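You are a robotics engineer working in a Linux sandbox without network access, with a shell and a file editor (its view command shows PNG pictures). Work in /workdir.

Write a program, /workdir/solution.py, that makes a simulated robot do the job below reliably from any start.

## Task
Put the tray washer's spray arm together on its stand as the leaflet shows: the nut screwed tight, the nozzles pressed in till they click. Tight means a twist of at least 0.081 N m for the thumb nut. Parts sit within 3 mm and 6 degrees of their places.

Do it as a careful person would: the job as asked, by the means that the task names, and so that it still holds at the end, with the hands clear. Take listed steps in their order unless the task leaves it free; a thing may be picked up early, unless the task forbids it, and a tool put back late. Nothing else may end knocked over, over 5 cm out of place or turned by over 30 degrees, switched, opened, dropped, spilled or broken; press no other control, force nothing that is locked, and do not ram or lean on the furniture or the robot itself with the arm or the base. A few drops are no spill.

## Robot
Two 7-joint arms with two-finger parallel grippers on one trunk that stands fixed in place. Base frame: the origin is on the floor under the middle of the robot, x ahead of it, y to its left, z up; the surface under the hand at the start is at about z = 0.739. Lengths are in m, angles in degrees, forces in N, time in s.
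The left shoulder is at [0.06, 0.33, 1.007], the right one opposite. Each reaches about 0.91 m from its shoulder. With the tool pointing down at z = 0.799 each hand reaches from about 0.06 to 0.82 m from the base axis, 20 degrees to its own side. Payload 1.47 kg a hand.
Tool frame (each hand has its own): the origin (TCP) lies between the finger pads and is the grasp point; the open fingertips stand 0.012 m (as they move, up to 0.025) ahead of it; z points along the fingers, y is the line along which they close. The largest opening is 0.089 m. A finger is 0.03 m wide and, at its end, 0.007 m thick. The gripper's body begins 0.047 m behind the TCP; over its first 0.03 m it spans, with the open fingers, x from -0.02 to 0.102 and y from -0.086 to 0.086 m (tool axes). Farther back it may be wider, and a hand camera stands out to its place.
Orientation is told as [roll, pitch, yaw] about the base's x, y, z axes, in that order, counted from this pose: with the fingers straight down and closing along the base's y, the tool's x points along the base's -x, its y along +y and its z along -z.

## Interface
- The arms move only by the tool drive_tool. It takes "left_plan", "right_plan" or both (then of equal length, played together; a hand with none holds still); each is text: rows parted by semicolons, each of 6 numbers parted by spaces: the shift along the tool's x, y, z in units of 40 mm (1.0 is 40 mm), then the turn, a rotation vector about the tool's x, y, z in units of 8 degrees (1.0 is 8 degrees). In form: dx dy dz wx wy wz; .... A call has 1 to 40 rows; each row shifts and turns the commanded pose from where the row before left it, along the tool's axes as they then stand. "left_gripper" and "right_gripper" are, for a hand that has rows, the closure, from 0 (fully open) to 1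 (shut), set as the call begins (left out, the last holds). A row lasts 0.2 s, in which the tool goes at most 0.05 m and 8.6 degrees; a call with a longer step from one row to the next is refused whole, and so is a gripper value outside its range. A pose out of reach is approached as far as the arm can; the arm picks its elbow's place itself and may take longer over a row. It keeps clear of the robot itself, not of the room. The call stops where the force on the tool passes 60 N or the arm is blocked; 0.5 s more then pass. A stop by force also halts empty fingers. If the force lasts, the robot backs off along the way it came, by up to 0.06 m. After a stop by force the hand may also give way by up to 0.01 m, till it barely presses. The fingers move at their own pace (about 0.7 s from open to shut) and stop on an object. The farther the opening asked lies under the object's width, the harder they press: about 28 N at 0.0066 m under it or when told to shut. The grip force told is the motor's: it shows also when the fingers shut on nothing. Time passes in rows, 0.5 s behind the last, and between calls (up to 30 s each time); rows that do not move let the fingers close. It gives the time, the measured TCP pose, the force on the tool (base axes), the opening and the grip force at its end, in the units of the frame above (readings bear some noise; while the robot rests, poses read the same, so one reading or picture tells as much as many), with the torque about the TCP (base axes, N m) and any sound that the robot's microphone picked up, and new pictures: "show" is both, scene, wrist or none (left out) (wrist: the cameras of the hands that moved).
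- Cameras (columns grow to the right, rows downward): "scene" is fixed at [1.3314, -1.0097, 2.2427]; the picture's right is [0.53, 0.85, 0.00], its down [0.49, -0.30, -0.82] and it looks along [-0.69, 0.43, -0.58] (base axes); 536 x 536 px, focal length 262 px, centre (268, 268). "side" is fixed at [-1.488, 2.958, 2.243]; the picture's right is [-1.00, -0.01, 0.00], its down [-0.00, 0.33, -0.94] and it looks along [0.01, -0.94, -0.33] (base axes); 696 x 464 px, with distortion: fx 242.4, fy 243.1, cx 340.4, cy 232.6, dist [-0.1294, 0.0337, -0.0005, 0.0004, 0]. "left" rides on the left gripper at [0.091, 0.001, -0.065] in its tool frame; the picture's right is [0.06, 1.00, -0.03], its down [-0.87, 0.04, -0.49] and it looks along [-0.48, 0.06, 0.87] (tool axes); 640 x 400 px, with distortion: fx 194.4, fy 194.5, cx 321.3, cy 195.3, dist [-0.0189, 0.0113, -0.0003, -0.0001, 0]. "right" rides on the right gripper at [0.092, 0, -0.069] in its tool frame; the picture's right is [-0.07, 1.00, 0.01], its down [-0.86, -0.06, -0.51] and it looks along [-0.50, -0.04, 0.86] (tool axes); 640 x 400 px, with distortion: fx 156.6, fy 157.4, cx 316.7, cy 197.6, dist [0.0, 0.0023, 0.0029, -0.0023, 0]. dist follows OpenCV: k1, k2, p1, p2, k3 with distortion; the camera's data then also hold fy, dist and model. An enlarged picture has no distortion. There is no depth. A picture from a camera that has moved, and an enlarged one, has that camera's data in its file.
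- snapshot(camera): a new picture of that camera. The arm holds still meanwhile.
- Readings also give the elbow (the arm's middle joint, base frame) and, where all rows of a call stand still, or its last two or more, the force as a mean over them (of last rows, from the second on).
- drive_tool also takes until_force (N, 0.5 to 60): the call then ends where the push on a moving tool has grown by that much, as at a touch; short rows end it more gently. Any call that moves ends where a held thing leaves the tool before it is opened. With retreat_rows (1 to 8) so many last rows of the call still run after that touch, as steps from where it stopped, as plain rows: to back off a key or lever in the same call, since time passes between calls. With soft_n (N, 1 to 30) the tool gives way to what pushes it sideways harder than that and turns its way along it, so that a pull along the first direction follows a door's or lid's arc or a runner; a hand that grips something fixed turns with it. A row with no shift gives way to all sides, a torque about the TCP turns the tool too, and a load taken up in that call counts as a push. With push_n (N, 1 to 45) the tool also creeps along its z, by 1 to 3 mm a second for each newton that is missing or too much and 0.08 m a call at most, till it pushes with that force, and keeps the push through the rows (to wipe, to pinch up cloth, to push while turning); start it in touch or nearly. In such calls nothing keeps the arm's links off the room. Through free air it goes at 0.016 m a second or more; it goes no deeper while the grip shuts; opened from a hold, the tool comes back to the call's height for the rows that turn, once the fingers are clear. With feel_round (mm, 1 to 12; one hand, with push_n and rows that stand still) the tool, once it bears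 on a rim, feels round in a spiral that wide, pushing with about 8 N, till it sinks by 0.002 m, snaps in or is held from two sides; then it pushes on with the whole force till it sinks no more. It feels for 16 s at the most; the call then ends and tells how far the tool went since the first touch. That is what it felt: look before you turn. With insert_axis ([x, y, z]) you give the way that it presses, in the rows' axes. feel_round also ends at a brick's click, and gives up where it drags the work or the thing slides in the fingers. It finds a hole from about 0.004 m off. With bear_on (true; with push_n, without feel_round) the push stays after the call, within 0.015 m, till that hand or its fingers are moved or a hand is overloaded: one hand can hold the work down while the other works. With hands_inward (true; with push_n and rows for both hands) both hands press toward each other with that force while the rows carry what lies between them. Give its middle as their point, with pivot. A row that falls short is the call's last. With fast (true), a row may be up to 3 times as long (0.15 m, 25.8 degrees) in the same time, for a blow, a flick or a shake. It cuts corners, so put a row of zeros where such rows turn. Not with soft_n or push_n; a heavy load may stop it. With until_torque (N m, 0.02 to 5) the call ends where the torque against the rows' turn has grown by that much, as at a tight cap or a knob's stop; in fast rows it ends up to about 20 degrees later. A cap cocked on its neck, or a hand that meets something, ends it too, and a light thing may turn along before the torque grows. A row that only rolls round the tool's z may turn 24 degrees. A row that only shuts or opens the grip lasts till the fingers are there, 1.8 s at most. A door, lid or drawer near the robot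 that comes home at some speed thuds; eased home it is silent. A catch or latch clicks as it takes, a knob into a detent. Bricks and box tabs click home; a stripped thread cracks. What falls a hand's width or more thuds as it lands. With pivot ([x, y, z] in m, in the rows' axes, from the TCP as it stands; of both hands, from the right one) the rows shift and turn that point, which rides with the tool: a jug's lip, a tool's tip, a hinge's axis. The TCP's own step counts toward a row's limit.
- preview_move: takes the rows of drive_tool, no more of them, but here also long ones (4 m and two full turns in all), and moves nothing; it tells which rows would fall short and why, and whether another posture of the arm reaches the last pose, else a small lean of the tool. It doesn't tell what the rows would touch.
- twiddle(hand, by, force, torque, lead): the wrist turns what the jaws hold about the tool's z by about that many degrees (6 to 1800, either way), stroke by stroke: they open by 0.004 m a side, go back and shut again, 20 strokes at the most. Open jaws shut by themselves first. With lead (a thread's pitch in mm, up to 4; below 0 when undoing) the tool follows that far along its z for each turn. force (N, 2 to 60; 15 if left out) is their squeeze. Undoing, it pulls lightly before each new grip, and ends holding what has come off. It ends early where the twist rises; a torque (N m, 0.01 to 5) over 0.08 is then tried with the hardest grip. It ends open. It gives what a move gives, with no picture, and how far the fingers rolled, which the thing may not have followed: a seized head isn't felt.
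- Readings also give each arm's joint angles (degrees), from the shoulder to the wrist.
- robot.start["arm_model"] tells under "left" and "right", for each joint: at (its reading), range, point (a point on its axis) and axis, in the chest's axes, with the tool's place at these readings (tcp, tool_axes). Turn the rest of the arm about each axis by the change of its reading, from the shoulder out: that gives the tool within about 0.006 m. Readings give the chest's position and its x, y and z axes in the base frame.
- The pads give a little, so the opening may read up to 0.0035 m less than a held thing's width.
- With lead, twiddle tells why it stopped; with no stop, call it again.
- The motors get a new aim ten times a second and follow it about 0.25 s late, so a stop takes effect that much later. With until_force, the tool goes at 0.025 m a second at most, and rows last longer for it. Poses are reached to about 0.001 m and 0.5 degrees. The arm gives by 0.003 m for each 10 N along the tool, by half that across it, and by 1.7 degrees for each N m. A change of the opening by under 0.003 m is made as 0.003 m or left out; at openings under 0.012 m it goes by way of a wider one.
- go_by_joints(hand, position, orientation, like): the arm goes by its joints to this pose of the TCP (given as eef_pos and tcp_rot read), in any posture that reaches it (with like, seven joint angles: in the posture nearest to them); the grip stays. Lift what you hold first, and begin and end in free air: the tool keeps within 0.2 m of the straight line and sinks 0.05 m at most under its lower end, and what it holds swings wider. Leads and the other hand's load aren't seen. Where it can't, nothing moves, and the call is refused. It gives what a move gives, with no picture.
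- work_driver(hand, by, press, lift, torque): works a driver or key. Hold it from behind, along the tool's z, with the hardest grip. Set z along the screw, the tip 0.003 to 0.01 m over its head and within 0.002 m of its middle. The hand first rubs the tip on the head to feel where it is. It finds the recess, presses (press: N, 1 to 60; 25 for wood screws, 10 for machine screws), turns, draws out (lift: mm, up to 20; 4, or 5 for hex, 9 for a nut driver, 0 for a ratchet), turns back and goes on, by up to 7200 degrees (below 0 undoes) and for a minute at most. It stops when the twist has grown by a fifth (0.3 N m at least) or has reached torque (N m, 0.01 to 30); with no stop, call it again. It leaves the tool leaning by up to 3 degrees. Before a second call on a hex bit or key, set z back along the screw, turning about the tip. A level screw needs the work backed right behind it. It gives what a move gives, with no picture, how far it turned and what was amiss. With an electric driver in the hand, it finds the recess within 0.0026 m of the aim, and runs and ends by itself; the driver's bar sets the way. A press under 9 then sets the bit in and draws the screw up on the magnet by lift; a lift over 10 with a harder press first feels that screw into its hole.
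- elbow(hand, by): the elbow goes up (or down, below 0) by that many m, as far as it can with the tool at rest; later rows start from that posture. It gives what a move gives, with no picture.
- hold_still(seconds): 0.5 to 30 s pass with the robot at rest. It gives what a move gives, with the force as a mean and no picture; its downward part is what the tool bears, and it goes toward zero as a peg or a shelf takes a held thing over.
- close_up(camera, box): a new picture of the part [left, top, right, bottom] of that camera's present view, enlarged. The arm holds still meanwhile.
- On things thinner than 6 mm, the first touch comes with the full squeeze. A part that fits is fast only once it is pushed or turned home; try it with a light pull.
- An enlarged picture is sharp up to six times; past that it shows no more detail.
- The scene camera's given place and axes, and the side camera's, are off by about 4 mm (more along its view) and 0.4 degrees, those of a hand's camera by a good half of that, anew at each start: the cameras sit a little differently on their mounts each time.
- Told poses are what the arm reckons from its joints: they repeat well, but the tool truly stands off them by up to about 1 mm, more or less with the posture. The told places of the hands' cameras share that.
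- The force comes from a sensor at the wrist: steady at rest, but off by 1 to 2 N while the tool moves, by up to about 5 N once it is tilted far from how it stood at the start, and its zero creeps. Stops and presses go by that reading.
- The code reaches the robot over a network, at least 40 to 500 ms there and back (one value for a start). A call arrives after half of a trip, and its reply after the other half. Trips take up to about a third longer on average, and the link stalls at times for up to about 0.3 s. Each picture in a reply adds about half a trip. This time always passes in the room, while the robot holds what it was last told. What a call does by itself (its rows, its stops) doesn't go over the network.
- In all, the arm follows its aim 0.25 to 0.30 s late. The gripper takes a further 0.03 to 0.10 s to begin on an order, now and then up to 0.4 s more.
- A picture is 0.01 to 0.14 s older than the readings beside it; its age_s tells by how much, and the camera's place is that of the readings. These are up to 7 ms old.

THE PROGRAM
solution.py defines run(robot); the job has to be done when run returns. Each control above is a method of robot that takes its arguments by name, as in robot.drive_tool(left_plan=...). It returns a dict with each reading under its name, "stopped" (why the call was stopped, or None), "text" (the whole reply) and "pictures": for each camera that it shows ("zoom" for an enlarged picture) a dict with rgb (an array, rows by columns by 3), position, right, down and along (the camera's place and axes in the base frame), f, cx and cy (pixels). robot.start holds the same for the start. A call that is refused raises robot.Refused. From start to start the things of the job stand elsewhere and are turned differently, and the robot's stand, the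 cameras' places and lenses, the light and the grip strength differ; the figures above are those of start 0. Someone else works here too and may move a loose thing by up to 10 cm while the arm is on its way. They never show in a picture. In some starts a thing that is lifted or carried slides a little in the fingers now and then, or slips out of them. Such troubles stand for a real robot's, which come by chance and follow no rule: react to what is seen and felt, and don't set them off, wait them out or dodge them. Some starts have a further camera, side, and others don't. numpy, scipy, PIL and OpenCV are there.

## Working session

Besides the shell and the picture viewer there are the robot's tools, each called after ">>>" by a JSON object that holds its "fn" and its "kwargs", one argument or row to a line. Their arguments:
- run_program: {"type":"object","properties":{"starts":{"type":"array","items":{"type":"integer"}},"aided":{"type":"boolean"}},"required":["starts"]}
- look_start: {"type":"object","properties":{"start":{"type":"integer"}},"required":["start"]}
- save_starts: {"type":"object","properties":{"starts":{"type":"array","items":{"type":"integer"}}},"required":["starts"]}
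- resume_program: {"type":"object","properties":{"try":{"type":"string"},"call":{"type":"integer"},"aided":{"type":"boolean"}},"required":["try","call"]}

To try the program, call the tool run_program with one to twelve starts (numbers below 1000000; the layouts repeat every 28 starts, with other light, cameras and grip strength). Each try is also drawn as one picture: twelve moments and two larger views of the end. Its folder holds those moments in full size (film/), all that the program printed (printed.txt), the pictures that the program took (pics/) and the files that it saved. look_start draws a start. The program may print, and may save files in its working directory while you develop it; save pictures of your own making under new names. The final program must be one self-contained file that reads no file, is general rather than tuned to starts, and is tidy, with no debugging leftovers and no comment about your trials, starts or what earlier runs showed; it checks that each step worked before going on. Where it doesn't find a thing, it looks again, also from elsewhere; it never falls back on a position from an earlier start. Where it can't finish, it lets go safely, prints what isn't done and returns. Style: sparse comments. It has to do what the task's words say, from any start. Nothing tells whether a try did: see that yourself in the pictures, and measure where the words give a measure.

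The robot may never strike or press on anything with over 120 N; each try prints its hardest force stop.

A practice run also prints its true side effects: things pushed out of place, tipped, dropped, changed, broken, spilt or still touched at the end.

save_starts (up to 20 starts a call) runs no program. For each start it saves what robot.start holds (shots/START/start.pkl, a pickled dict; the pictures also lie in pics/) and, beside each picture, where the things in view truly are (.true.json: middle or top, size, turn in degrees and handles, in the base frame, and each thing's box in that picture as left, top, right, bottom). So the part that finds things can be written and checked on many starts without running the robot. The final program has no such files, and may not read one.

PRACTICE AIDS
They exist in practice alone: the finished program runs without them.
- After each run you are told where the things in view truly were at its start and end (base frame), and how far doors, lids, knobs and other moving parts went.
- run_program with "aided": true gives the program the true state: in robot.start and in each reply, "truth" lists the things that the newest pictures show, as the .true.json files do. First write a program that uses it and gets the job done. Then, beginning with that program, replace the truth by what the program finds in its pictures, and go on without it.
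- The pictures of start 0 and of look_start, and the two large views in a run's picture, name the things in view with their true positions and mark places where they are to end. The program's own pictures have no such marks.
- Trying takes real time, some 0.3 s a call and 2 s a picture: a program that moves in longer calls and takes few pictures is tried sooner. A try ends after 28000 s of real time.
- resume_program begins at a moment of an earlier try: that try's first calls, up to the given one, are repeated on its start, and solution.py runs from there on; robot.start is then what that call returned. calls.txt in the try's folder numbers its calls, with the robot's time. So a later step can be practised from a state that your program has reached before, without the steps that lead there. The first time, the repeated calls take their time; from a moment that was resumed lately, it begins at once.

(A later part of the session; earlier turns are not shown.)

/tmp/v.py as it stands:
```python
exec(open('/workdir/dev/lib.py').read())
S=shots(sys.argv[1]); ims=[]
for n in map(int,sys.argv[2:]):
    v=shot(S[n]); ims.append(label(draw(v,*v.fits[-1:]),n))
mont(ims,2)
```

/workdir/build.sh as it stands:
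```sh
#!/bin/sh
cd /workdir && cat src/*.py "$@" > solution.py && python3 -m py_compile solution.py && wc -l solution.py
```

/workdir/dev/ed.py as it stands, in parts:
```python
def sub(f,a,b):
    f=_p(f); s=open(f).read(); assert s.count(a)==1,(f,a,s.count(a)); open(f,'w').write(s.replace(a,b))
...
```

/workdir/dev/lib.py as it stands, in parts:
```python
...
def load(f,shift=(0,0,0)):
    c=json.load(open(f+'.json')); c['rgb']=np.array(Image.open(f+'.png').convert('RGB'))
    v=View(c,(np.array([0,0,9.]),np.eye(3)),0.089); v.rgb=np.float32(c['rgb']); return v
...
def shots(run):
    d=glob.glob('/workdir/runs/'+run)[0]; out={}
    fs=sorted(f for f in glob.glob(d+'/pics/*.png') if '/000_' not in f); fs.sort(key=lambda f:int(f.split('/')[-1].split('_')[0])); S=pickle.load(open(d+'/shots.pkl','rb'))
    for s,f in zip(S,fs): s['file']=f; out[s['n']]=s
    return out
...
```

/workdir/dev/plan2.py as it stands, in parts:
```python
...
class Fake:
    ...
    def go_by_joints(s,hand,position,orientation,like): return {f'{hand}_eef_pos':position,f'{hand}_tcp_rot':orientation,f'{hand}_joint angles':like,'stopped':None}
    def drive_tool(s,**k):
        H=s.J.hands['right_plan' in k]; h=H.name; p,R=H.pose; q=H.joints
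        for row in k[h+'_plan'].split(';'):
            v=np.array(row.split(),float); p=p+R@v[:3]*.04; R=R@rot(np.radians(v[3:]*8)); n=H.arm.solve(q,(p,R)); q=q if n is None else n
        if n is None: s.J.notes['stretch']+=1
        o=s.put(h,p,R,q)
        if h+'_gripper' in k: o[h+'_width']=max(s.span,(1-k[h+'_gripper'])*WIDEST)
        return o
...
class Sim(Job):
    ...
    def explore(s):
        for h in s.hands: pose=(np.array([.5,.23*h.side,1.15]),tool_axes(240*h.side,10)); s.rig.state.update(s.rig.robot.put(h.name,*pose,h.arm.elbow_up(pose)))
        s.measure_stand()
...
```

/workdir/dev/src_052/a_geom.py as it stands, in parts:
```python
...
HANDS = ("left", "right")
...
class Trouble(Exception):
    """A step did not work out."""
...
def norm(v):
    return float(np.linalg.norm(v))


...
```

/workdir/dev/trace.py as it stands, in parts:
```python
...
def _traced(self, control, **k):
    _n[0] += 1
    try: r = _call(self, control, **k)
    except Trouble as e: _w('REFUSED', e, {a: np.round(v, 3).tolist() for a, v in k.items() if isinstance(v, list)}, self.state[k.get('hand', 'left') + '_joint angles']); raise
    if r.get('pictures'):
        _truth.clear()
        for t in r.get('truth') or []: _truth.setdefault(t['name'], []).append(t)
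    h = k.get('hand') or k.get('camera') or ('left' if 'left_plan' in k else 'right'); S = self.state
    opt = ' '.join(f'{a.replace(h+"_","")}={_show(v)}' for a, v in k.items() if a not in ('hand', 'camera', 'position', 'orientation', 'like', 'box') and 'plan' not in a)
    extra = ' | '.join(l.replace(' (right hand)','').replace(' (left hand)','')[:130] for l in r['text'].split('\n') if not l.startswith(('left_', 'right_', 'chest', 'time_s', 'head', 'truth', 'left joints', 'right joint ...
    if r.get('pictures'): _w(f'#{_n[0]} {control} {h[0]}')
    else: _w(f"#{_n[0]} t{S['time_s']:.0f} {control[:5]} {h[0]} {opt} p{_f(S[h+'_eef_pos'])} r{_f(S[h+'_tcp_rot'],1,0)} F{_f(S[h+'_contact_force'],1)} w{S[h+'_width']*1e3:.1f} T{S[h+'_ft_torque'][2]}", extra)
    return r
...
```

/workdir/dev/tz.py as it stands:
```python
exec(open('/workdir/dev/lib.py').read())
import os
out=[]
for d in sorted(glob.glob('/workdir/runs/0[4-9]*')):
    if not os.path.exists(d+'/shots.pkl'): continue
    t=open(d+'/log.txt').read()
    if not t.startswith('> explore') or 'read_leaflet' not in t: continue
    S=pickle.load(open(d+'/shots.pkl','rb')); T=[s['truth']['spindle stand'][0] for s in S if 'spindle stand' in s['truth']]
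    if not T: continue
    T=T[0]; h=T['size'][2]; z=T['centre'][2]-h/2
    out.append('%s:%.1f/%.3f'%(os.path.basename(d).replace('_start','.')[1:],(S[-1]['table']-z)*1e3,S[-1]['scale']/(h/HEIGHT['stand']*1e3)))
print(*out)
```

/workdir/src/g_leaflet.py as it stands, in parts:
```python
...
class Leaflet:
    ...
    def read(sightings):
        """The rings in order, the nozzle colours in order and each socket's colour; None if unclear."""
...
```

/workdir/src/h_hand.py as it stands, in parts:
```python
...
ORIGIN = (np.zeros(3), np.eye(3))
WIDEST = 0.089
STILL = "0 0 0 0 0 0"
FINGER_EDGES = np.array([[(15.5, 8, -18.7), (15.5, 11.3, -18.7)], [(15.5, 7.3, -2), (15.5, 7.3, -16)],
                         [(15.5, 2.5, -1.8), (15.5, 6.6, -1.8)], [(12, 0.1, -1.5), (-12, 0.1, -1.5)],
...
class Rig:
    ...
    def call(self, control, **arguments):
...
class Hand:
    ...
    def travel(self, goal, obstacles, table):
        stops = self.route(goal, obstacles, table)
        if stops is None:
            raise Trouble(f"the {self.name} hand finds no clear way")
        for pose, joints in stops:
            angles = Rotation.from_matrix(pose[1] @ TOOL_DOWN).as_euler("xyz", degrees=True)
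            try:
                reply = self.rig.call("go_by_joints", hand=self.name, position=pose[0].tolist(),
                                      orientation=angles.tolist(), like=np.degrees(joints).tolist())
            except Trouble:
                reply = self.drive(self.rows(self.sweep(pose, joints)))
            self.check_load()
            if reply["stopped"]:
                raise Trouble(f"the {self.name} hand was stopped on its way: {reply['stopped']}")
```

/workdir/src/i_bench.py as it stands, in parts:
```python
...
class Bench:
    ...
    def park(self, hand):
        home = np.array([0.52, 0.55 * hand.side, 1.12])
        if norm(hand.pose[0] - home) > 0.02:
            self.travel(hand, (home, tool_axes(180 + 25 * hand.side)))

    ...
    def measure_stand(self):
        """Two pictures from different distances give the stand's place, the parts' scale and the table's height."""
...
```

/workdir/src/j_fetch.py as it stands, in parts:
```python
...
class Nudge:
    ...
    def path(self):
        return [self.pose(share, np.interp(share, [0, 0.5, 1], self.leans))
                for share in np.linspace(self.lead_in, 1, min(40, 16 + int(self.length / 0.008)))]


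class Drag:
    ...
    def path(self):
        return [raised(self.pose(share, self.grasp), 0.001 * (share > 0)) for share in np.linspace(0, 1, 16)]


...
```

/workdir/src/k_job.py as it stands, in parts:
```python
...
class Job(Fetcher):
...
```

```bash
cd /workdir; cat src/e_parts.py src/d_fit.py
```

```text
# ---------------------------------------------------------------- the parts

MM = 0.001
PROFILES = {  # (radius, height) in mm from foot to top, before scaling
    "stand": [(85, 0), (85, 11), (22, 11), (20.8, 42), (7.4, 42), (7.7, 80.5), (3.7, 85), (3.7, 95.5), (2.8, 96.5)],
    "ring": [(16.05, 0.1), (16, 10.7), (8.7, 10.7)],
    "nut": [(4.2, 0), (8.45, 0), (8.45, 3), (13.6, 4.5), (13.6, 14.5), (8.45, 15), (4.2, 15)],
    "nozzle": [(4.6, 1.2), (4.8, 10), (9, 10), (9.15, 21.4), (5.7, 26.4)],
}
KIND = {"yellow": "ring", "black": "ring", "green": "nut", "red": "nozzle", "blue": "nozzle",
        "bar": "bar", "stand": "stand"}
HEIGHT = {"stand": 96, "ring": 10.7, "nut": 15, "nozzle": 26, "bar": 18.7}
WIDTH = {"stand": 170, "ring": 32, "nut": 27.5, "nozzle": 18, "bar": 34.3}
COLLAR, STEM, HOLDER_FLOOR, BAR_LENGTH, END_CAP, SOCKET_RADIUS = 42.3, 10, 6.5, 341.4, 6.1, 5.0
SOCKETS = tuple(47.7 * k for k in (-3, -2, -1, 1, 2, 3))


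class Part:
    """A part's shape at a pose: foot is the middle of its underside, axes[:, 2] its own up."""

    def __init__(self, name, foot, scale, axes=None):
        self.name, self.kind, self.scale = name, KIND[name], scale
        self.foot = np.array(foot, float)
        self.axes = np.eye(3) if axes is None else axes
        self.height, self.width = HEIGHT[self.kind] * MM * scale, WIDTH[self.kind] * MM * scale
        self.middle = self.foot + self.axes[:, 2] * self.height / 2
        self.top = self.foot + self.axes[:, 2] * self.height
        self.upright = self.axes[2, 2] > 0.9

    def __str__(self):
        return self.kind if self.name == self.kind else f"{self.name} {self.kind}"

    def at(self, mm):
        return self.foot + np.asarray(mm, float) * MM * self.scale @ self.axes.T

    def moved(self, shift=(0, 0, 0), rotation=np.eye(3), about=None):
        about = self.middle if about is None else about
        return Part(self.name, about + rotation @ (self.foot - about) + shift, self.scale, rotation @ self.axes)

    def carried(self, old, new):
        """Where it is after the tool that holds it has gone from pose old to pose new."""
        return self.moved(new[0] - old[0], new[1] @ old[1].T, old[0])

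    def outline(self, view, above=-1.0):
        eye = (view.origin - self.foot) @ self.axes / (MM * self.scale)
        points, tangents, visible = bar_edges(eye) if self.kind == "bar" else turned_edges(PROFILES[self.kind], eye)
        return self.at(points), tangents @ self.axes.T, visible & (points[:, 2] > above)

    def skin(self, grow=0.0):
        """Points whose hull holds the part."""
        if self.kind == "bar":
            a, b = BAR_LENGTH / 2 + grow, WIDTH["bar"] / 2 + grow
            return self.at(grid(np.linspace(-a, a, 17), [-b, b], [-grow, HEIGHT["bar"] + grow]))
        return self.at(np.vstack([circle(r + grow, h + dh, 12)[0]
                                  for r, h in PROFILES[self.kind] for dh in (-grow, grow)]))

    def solid(self):
        if self.kind == "bar":
            return balls(self.at(grid(np.linspace(-162, 162, 24), [-9, 9], [10])), 0.011)
        if self.kind == "stand":
            return np.vstack([balls(self.at(np.vstack([circle(r, 0, r // 2)[0] for r in (32, 50, 68)])), 0.011),
                              balls(self.at(circle(80, 6, 64)[0]), 0.006),
                              balls(self.at([[0, 0, 15], [0, 0, 30]]), 0.024),
                              balls(self.at(grid([0], [0], [58, 68, 78, 89])), 0.009)])
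        return balls(self.top - self.axes[:, 2] * 0.007, self.width / 2 + 0.001)

    def span(self, pose):
        """Its size between the fingers of a tool at this pose."""
        return float(np.ptp(self.skin() @ pose[1][:, 1])) if not self.upright else self.width


def balls(points, radius):
    points = np.reshape(points, (-1, 3))
    return np.c_[points, np.full(len(points), radius)]


def circle(radius, height, count, x=0.0):
    a = np.arange(count) * 2 * np.pi / count
    c, s, zero = np.cos(a), np.sin(a), np.zeros(count)
    return np.stack([x + radius * c, radius * s, zero + height], 1), np.stack([-s, c, zero], 1)


def turned_edges(profile, eye):
    """The rims and flanks of a turned body, and which of their points the eye sees."""
    edges = [circle(r, h, 36 if r > 5 else 18) for r, h in profile]
    walls = [(a, b) for a, b in zip(profile, profile[1:]) if b[1] > a[1]]
    off_axis = max(np.hypot(eye[0], eye[1]), 1e-6)
    flanks_seen = []
    for (r0, h0), (r1, h1) in walls:
        reach = (r0 + (r1 - r0) * (eye[2] - h0) / (h1 - h0)) / off_axis
        sides = [heading(bearing(eye) + s * np.degrees(np.arccos(np.clip(reach, -1, 1)))) for s in (-1, 1)]
        edges.append(lines([(d * r0 + UP * h0, d * r1 + UP * h1) for d in sides], int(min(12, (h1 - h0) / 2 + 1))))
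        flanks_seen += [abs(reach) < 0.8] * len(edges[-1][0])
    points, tangents = (np.vstack(a) for a in zip(*edges))
    visible = np.r_[np.ones(len(points) - len(flanks_seen), bool), flanks_seen]
    way = eye - points
    nearest = -(points[:, :2] * way[:, :2]).sum(1) / ((way[:, :2] ** 2).sum(1) + 1e-9)
    for (r0, h0), (r1, h1) in walls:
        enter, leave = np.sort([(h - points[:, 2]) / (way[:, 2] + 1e-9) for h in (h0 + 0.1, h1 - 0.1)], 0)
        t = np.clip(nearest, np.maximum(enter, 0), leave)
        x, y, z = (points + way * t[:, None]).T
        visible &= (leave <= 0) | (np.hypot(x, y) > r0 + (r1 - r0) * (z - h0) / (h1 - h0) - 0.15)
    return points, tangents, visible


def bar_edges(eye):
    a, b, h = BAR_LENGTH / 2, WIDTH["bar"] / 2, HEIGHT["bar"]
    edges = [circle(SOCKET_RADIUS, h, 24, x) + (eye[2] > h,) for x in SOCKETS] + [circle(8.2, h, 32) + (eye[2] > h,)]
    for s in (-1, 1):
        edges.append(lines([[(s * (a - END_CAP), -b, h), (s * (a - END_CAP), b, h)]], 10) + (eye[2] > h,))
        for z, open_face in ((h, eye[2] > h), (0, eye[2] < 0)):
            edges.append(lines([[(-a, s * b, z), (a, s * b, z)]], 28) + (open_face or s * eye[1] > b,))
            edges.append(lines([[(s * a, -b, z), (s * a, b, z)]], 6) + (open_face or s * eye[0] > a,))
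    return (np.vstack([e[0] for e in edges]), np.vstack([e[1] for e in edges]),
            np.concatenate([np.full(len(e[0]), e[2]) for e in edges]))


def fit_part(views, part, shifts, turns=(), growth=0.0, about=None, above=-1.0):
    """The part moved by up to the given shifts and turns (rotation vectors) and resized, to match the pictures."""
    shifts, turns = np.reshape(shifts, (-1, 3)), np.reshape(turns, (-1, 3))
    n, m = len(shifts), len(turns)

    def placed(x):
        new = part.moved(x[:n] @ shifts, rot(x[n:n + m] @ turns), about)
        return Part(part.name, new.foot, part.scale * (1 + growth * x[-1]), new.axes)

    count = n + m + (growth > 0)
    x, quality = fit(views, lambda x, view: placed(x).outline(view, above), np.zeros(count), np.ones(count),
                     (1, 0.4, 0.15) if count < 3 else (1, 0.6, 0.3, 0.15))
    return placed(x), quality


def fit_attitude(views, part):
    """A turned part matched to the pictures at any tilt; one that nearly stands or lies is set so."""
    def refit(guess, reach):
        return fit_part(views, guess, np.eye(3) * reach, guess.axes[:, :2].T * reach * 75)

    tilts = [(0, 0), (0, 180)] + [(yaw, 90) for yaw in range(0, 360, 30)] + [(yaw, 45) for yaw in range(0, 360, 45)]
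    rough = sorted((refit(part.moved(rotation=turn(heading(yaw), tilt)), reach)
                    for yaw, tilt in tilts for reach in (0.002, 0.004)), key=lambda found: -found[1])
    seen, quality = best_fit(rough[:1] + [refit(guess, 0.002) for guess, _ in rough[:8]])
    up = seen.axes[:, 2] * (np.sign(seen.axes[2, 2]) if part.kind == "ring" else 1)
    tilt = angle_between(up, UP)
    tilt -= wrap(tilt, 90) * (abs(wrap(tilt, 90)) < 10)
    return part.moved(seen.middle - part.middle, turn(heading(bearing(up) + 90), tilt)), quality


def coloured(view, part):
    """Whether the picture has the part's colour within its outline; black is the lack of any."""
    inside = view.hull(part.skin()) & (view.open > 0)
    if inside.sum() < 20:
        return False
    shares = {name: view.colours.like(name)[inside].mean() for name in HUES}
    return shares[part.name] > 0.25 if part.name in shares else max(shares.values()) < 0.35


def best_fit(fits):
    return max(fits, key=lambda found: found[1], default=(None, 0.0))


def level(reach):
    return [[reach, 0, 0], [0, reach, 0]]


# ---------------------------------------------------------------- fitting outlines to pictures

def edge_profiles(view, outline, x, reach, samples):
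    """Edge strength across each visible point of an outline, and how each parameter shifts that point."""
    points, tangents, visible = outline(x, view)
    pixels = view.project(points)
    along = unit(view.project(points + 1e-4 * tangents) - pixels)
    across = along[:, ::-1] * [1, -1]
    shifts = np.stack([((view.project(outline(x + 0.01 * d, view)[0]) - pixels) * across).sum(1) * 100
                       for d in np.diag(reach)], 1)
    span = np.linalg.norm(shifts, axis=1) * 1.3 + 4
    keep = visible & view.shows(points) & (span < 400)
    pixels, along, across, shifts, span = (a[keep] for a in (pixels, along, across, shifts, span))
    line = pixels[:, None] + across[:, None] * (span[:, None] * np.linspace(-1, 1, samples))[..., None]
    usual = np.exp(view.sample(view.tone, line).mean(1, keepdims=True)) + 5
    slope, askew = np.linalg.norm([(view.sample(view.image, line + d) - view.sample(view.image, line - d)) / usual
                                   for d in (across[:, None], along[:, None])], axis=3)
    strength = np.maximum(slope - askew, 0) * (view.sample(view.open, line) > 0.99)
    nearby = ndimage.maximum_filter1d(strength, samples // 3, axis=1)
    return strength / (nearby + 0.08), shifts / span[:, None] * (samples // 2)


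def fit(views, outline, start, reach, rounds=(1, 0.4, 0.15), samples=121):
    """The parameters within reach of start that lay the outline on the pictures' edges, and how well (0 to 1)."""
    def places(trials):
        return np.clip(np.rint(trials @ shifts.T).astype(int) + samples // 2, 0, samples - 1)

    x, random, quality = np.array(start, float), np.random.default_rng(0), 0.0
    offsets = np.arange(samples) - samples // 2
    for share in rounds:
        step = np.array(reach, float) * share
        strength, shifts = (np.vstack(a) for a in zip(*[edge_profiles(v, outline, x, step, samples) for v in views]))
        if len(strength) < 12:
            return x, 0.0
        best, rows = np.zeros(len(x)), np.arange(len(strength))
        for spread, blur, count in ((1, 4, 1500), (0.4, 2.5, 500), (0.15, 1.5, 300)):
            trials = np.vstack([best, best + spread * random.uniform(-1, 1, (count, len(x)))])
            smooth = ndimage.gaussian_filter1d(strength, blur, axis=1)
            best = trials[smooth[rows, places(trials)].mean(1).argmax()]
        for width in (6, 6, 5, 5, 4, 4):
            pull = smooth * np.exp(-0.5 * ((offsets - (shifts @ best)[:, None]) / (2 * width)) ** 2)
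            miss = offsets[pull.argmax(1)] - shifts @ best
            weighted = shifts.T * pull.max(1) / (1 + (2 * miss / width) ** 2)
            best = best + np.linalg.solve(weighted @ shifts + 20 * np.eye(len(x)), weighted @ miss)
        x, quality = x + best * step, float(smooth[rows, places(best)].mean())
    return x, quality


def lines(ends, count):
    """Points and directions along straight edges, each given by its two ends."""
    ends = np.asarray(ends, float)
    a, d = ends[:, :1], ends[:, 1:] - ends[:, :1]
    points = a + d * ((np.arange(count) + 0.5) / count)[:, None]
    return points.reshape(-1, 3), np.repeat(unit(d[:, 0]), count, 0)
```

```bash
cd /workdir && cat dev/v.py; sed -n 40,80p dev/lib.py; python3 - <<'E'
exec(open('/workdir/dev/lib.py').read())
for r in ('053_start85','061_start85'):
    S=pickle.load(open(f'runs/{r}/shots.pkl','rb'))
    for s in S:
        if s['n'] in(31,33): print(r,s['n'],s['pose'][0],s['pic']['position'],s['pic'].get('age_s'),s['pic']['f'],s['pic']['along'])
E
tail -1 runs/053_start85/log.txt; python3 dev/v.py 061_start85 31 33
```

```text
exec(open('/workdir/dev/lib.py').read())
ims=[]
for a in sys.argv[1:]:
    if 'start' in a: S=shots(a); continue
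    v=shot(S[int(a)]); ims.append(label(draw(v,*v.fits[-1:]),a))
mont(ims,2 if len(ims)<5 else 3,scale=1 if len(ims)<5 else .75)
    for p in D['pics']:
        v=View(p['pic'],p['pose'],p['opening']); v.rgb=np.float32(p['pic']['rgb']); v.tag=p['tag']; v.hand=p['hand']; v.pic=p['pic']
        if 'truth' in p:
            t=p['truth']; v.part=Part(v.tag,at_height(t['centre'],t['foot_top_z'][0]),D['s'],turn(UP,t['yaw']))
        out.append(v)
    return out
def snap(v,o,rng=5):
    P,Tn,vis=o; px=v.project(P); al=unit(v.project(P+1e-4*Tn)-px); ac=al[:,::-1]*[1,-1]
    t=np.linspace(-rng,rng,8*rng+1); line=px[:,None]+ac[:,None]*t[None,:,None]
    g=np.linalg.norm(sum(v.sample(v.tone,line+ac[:,None]+al[:,None]*k)-v.sample(v.tone,line-ac[:,None]+al[:,None]*k) for k in(-2,0,2)),axis=2)/3
    i=g.argmax(1); ok=vis&v.shows(P)&(g.max(1)>.06)&(i>0)&(i<len(t)-1)&v.frames(P,rng+4)
    return np.where(ok)[0],line[np.arange(len(i)),i][ok],ac[ok]
def shots(run):
    d=glob.glob('/workdir/runs/'+run)[0]; out={}
    fs=sorted(f for f in glob.glob(d+'/pics/*.png') if '/000_' not in f); fs.sort(key=lambda f:int(f.split('/')[-1].split('_')[0])); S=pickle.load(open(d+'/shots.pkl','rb'))
    for s,f in zip(S,fs): s['file']=f; out[s['n']]=s
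    return out
def shot(s):
    rgb=np.array(Image.open(s['file']).convert('RGB')); v=View({**s['pic'],'rgb':rgb},s['pose'],s['opening']); v.rgb=np.float32(rgb); v.s=s
    v.fits=[Part(*f[:4]) for f in s['fits']]; return v
def state(run,n=None):
    D=pickle.load(open(f'/workdir/runs/{run}/states.pkl','rb')); D=D[n or min(D)]
    def obj(o):
        if isinstance(o,tuple) and o[0] in('Part','Leaflet'): x=object.__new__(globals()[o[0]]); vars(x).update(o[1]); return x
        return [obj(x) for x in o] if isinstance(o,list) else o
    class R: start=pickle.load(open('/workdir/shots/0/start.pkl','rb'))
    J=Job(R); J.rig.state.update(D.pop('state'))
    for h,held,m in zip(J.hands,D.pop('held'),D.pop('mounts')): h.held=obj(held); vars(h.mount).update(m); h.arm=Kinematics(J.rig.state['arm_model'][h.name],np.array(J.rig.state['chest position']))
    for k,v in D.items(): setattr(J,k,obj(v))
    return J
def rebuild(run):
    S=shots(run); t=open(f'/workdir/runs/{run}/log.txt').read().split('= survey')[0]; ns=[int(n) for n in re.findall(r'#(\d+) (?:snap|close)',t)]
    vs=[shot(S[n]) for n in ns if S[n]['opening']>.08]
    class R: start=pickle.load(open('/workdir/shots/0/start.pkl','rb'))
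    J=Job(R); last=S[max(S)]; f=[f for n in sorted(S)[:14] for f in S[n]['fits']][-1]; J.stand=Part(*f[:4]); J.table=J.stand.foot[2]; J.scale=J.stand.scale
    J.leaflet=Leaflet.spot(vs,J.table); clear=[J.unblocked(v) for v in vs]; J.clutter=spot_clutter(clear,J.table); J.take_stock(clear,Area(),COUNTS); J.views=vs
    return J
053_start85 31 [0.6249 0.0782 1.0236] [0.6974 0.1338 1.0972] 0.123 583.7 [-0.3823 -0.3291 -0.8634]
053_start85 33 [0.6792 0.0538 0.8929] [0.7521 0.1095 0.9673] 0.125 435.5 [-0.3811 -0.3293 -0.8638]
061_start85 31 [0.6245 0.0769 1.0217] [0.6972 0.132  1.095 ] 0.122 579.1 [-0.3846 -0.3282 -0.8628]
061_start85 33 [0.6803 0.0529 0.8936] [0.7528 0.109  0.966 ] 0.117 435.1 [-0.3834 -0.3291 -0.8629]
mount ['[2.39 0.92 -6.79 -0.25]', '[0.54 -0.64 -2.8 0.31]']
```

View /workdir/pics/a.png

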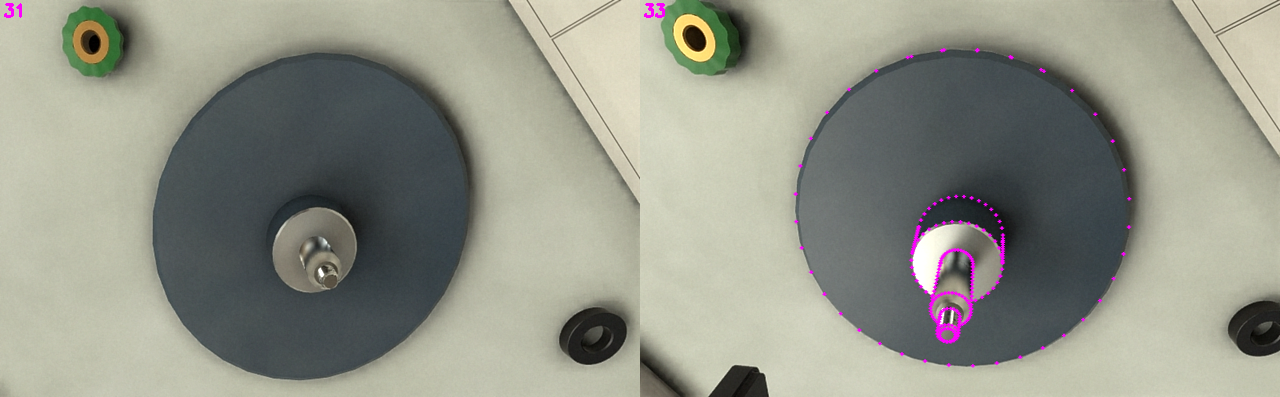

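```bash
cd /workdir && cat > dev/mv.py <<'E'
exec(open('/workdir/dev/lib.py').read())
import os
for d in sorted(glob.glob('/workdir/runs/'+sys.argv[1])):
    if not os.path.exists(d+'/shots.pkl'): continue
    t=open(d+'/log.txt').read(); S=pickle.load(open(d+'/shots.pkl','rb')); prev={int(n):c for n,c in re.findall(r'#(\d+) t\d+ (\w+)',t)}
    D={}
    for h in HANDS:
        ss=[s for s in S if s['hand']==h][1:]; o=np.array([(s['pic']['position']-s['pose'][0])@s['pose'][1] for s in ss]); o=np.linalg.norm(o-np.median(o,0),axis=1)*1e3
        for s,v in zip(ss,o): D.setdefault(prev.get(s['n']-1,'pic'),[]).append(v)
    print(os.path.basename(d),'age',S[3]['pic'].get('age_s'),{k:(len(v),round(float(np.median(v)),2),round(float(max(v)),2)) for k,v in D.items()})
E
python3 dev/mv.py '0[56][13]*'; grep -n -E "^ *(30|31|32|33|34)\b" runs/061_start85/calls.txt | cut -c1-150; ls runs/061_start85/pics | head -20; cat runs/061_start85/pics/$(ls runs/061_start85/pics | grep json | grep -v true | sed -n 14p) | head -c 700
```

```text
051_start62 age 0.052 {'drive': (24, 0.29, 0.52), 'go_by': (35, 0.35, 1.54), 'pic': (19, 0.35, 1.15)}
051_start63 age 0.041 {'drive': (22, 0.33, 0.51), 'go_by': (33, 0.35, 2.15), 'pic': (19, 0.31, 2.72)}
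051_start75 age 0.047 {'drive': (29, 0.27, 0.87), 'go_by': (41, 0.53, 4.07), 'pic': (19, 0.6, 2.18)}
051_start77 age 0.044 {'drive': (23, 0.29, 0.65), 'go_by': (33, 0.39, 1.1), 'pic': (19, 0.46, 1.43)}
051_start80 age 0.122 {'drive': (23, 0.26, 0.95), 'go_by': (35, 0.41, 2.2), 'pic': (22, 0.44, 1.09)}
051_start83 age 0.043 {'drive': (22, 0.35, 1.38), 'go_by': (32, 0.4, 1.63), 'pic': (19, 0.53, 1.18)}
053_start100 age 0.133 {'drive': (31, 0.31, 1.04), 'go_by': (64, 0.47, 3.39), 'pic': (26, 0.46, 1.01)}
053_start101 age 0.062 {'drive': (29, 0.32, 1.21), 'go_by': (47, 0.41, 2.13), 'pic': (21, 0.55, 2.08)}
053_start102 age 0.033 {'drive': (28, 0.3, 1.06), 'go_by': (48, 0.36, 2.09), 'pic': (22, 0.34, 1.32)}
053_start106 age 0.029 {'drive': (27, 0.39, 1.0), 'go_by': (38, 0.54, 2.55), 'pic': (22, 0.45, 1.1)}
053_start84 age 0.046 {'drive': (18, 0.29, 0.72), 'go_by': (71, 0.33, 1.4), 'pic': (23, 0.4, 2.17)}
053_start85 age 0.094 {'drive': (35, 0.26, 0.82), 'go_by': (102, 0.3, 1.58), 'pic': (30, 0.4, 1.18)}
053_start87 age 0.032 {'drive': (27, 0.37, 0.79), 'go_by': (39, 0.39, 1.26), 'pic': (20, 0.54, 1.18)}
053_start88 age 0.081 {'drive': (23, 0.27, 0.9), 'go_by': (33, 0.35, 1.46), 'pic': (19, 0.47, 1.33)}
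053_start92 age 0.017 {'drive': (25, 0.27, 0.74), 'go_by': (35, 0.38, 1.6), 'pic': (19, 0.39, 1.45)}
053_start94 age 0.015 {'drive': (22, 0.36, 0.69), 'go_by': (32, 0.36, 2.49), 'pic': (19, 0.35, 2.8)}
053_start95 age 0.05 {'drive': (27, 0.32, 1.56), 'go_by': (51, 0.41, 2.34), 'pic': (22, 0.61, 1.23)}
053_start98 age 0.029 {'drive': (27, 0.29, 1.94), 'go_by': (36, 0.42, 6.63), 'pic': (20, 0.43, 0.96)}
061_start100 age 0.106 {'drive': (27, 0.3, 0.84), 'go_by': (52, 0.43, 3.56), 'pic': (28, 0.51, 2.46)}
061_start101 age 0.089 {'drive': (29, 0.29, 1.46), 'go_by': (43, 0.4, 3.21), 'pic': (27, 0.51, 2.33)}
061_start60 age 0.021 {'drive': (30, 0.31, 1.01), 'go_by': (46, 0.35, 4.82), 'pic': (28, 0.51, 2.44)}
061_start84 age 0.02 {'drive': (26, 0.28, 0.58), 'go_by': (36, 0.32, 1.92), 'pic': (24, 0.45, 1.66)}
061_start85 age 0.124 {'drive': (24, 0.28, 0.72), 'go_by': (109, 0.32, 1.54), 'pic': (40, 0.45, 2.59)}
061_start87 age 0.016 {'drive': (27, 0.19, 1.22), 'go_by': (55, 0.37, 1.45), 'pic': (26, 0.46, 1.66)}
30:30 34.2 s go_by_joints
31:31 34.3 s close_up
32:32 35.5 s go_by_joints
33:33 35.5 s close_up
34:34 40.0 s go_by_joints
000_left.json
000_left.png
000_right.json
000_right.png
000_scene.json
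000_scene.png
000_side.json
000_side.png
008_zoom.json
008_zoom.png
010_left.json
010_left.png
012_left.json
012_left.png
013_zoom.json
013_zoom.png
016_left.json
016_left.png
018_left.json
018_left.png
{"position": [0.3927, -0.2227, 1.1828], "right": [0.1487, 0.9881, 0.0396], "down": [0.5721, -0.1186, 0.8116], "along": [0.8066, -0.098, -0.5829], "f": 406.6, "cx": 188.9, "cy": 350.9, "age_s": 0.111}
```

```bash
cd /workdir && cat dev/ed.py && python3 - <<'E'
exec(open('dev/ed.py').read())
sub('h','''                raise Trouble(f"the {self.name} hand was stopped on its way: {reply['stopped']}")
''','''                raise Trouble(f"the {self.name} hand was stopped on its way: {reply['stopped']}")
        self.rig.call("hold_still", seconds=SETTLING_TIME)
''')
sub('h','''WIDEST = 0.089
''','''WIDEST = 0.089
SETTLING_TIME = 0.8
''')
E
sed -i "s/^    def drive_tool(s,\*\*k):/    def hold_still(s,seconds): return {'stopped':None}\n    def drive_tool(s,**k):/" dev/plan2.py
sed -i "s/^    if r.get('pictures'): _w(f'#{_n\[0\]} {control} {h\[0\]}')/    if r.get('pictures'): _w(f'#{_n[0]} {control} {h[0]}')\n    elif control == 'hold_still': _w(f'#{_n[0]} t0 hold', extra if 'heard' in extra else '')/" dev/trace.py
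cat > dev/ex3.py <<'E'


def _only(self):
    self.explore(); out=[]
    for k in range(4):
        T=[s['truth']['spindle stand'][0] for s in _shots if 'spindle stand' in s['truth']][-1]; h=T['size'][2]
        out.append('%.1f/%.3f'%((self.table-T['centre'][2]+h/2)*1e3,self.scale/(h/.096)))
        if k<3: self.park(self.last_goal[0]); self.measure_stand()
    print(*out)
Job.assemble=_only
E
./build.sh dev/trace.py dev/ex3.py
```

```text
def sub(f,a,b):
    f=_p(f); s=open(f).read(); assert s.count(a)==1,(f,a,s.count(a)); open(f,'w').write(s.replace(a,b))
def between(f,a,b,new):
    f=_p(f); s=open(f).read(); i=s.index(a); j=s.index(b,i+1) if b else len(s); open(f,'w').write(s[:i]+new+s[j:])
def _p(f):
    import glob
    return glob.glob('/workdir/src/'+f+'_*.py')[0] if len(f)==1 else f
2226 solution.py
```

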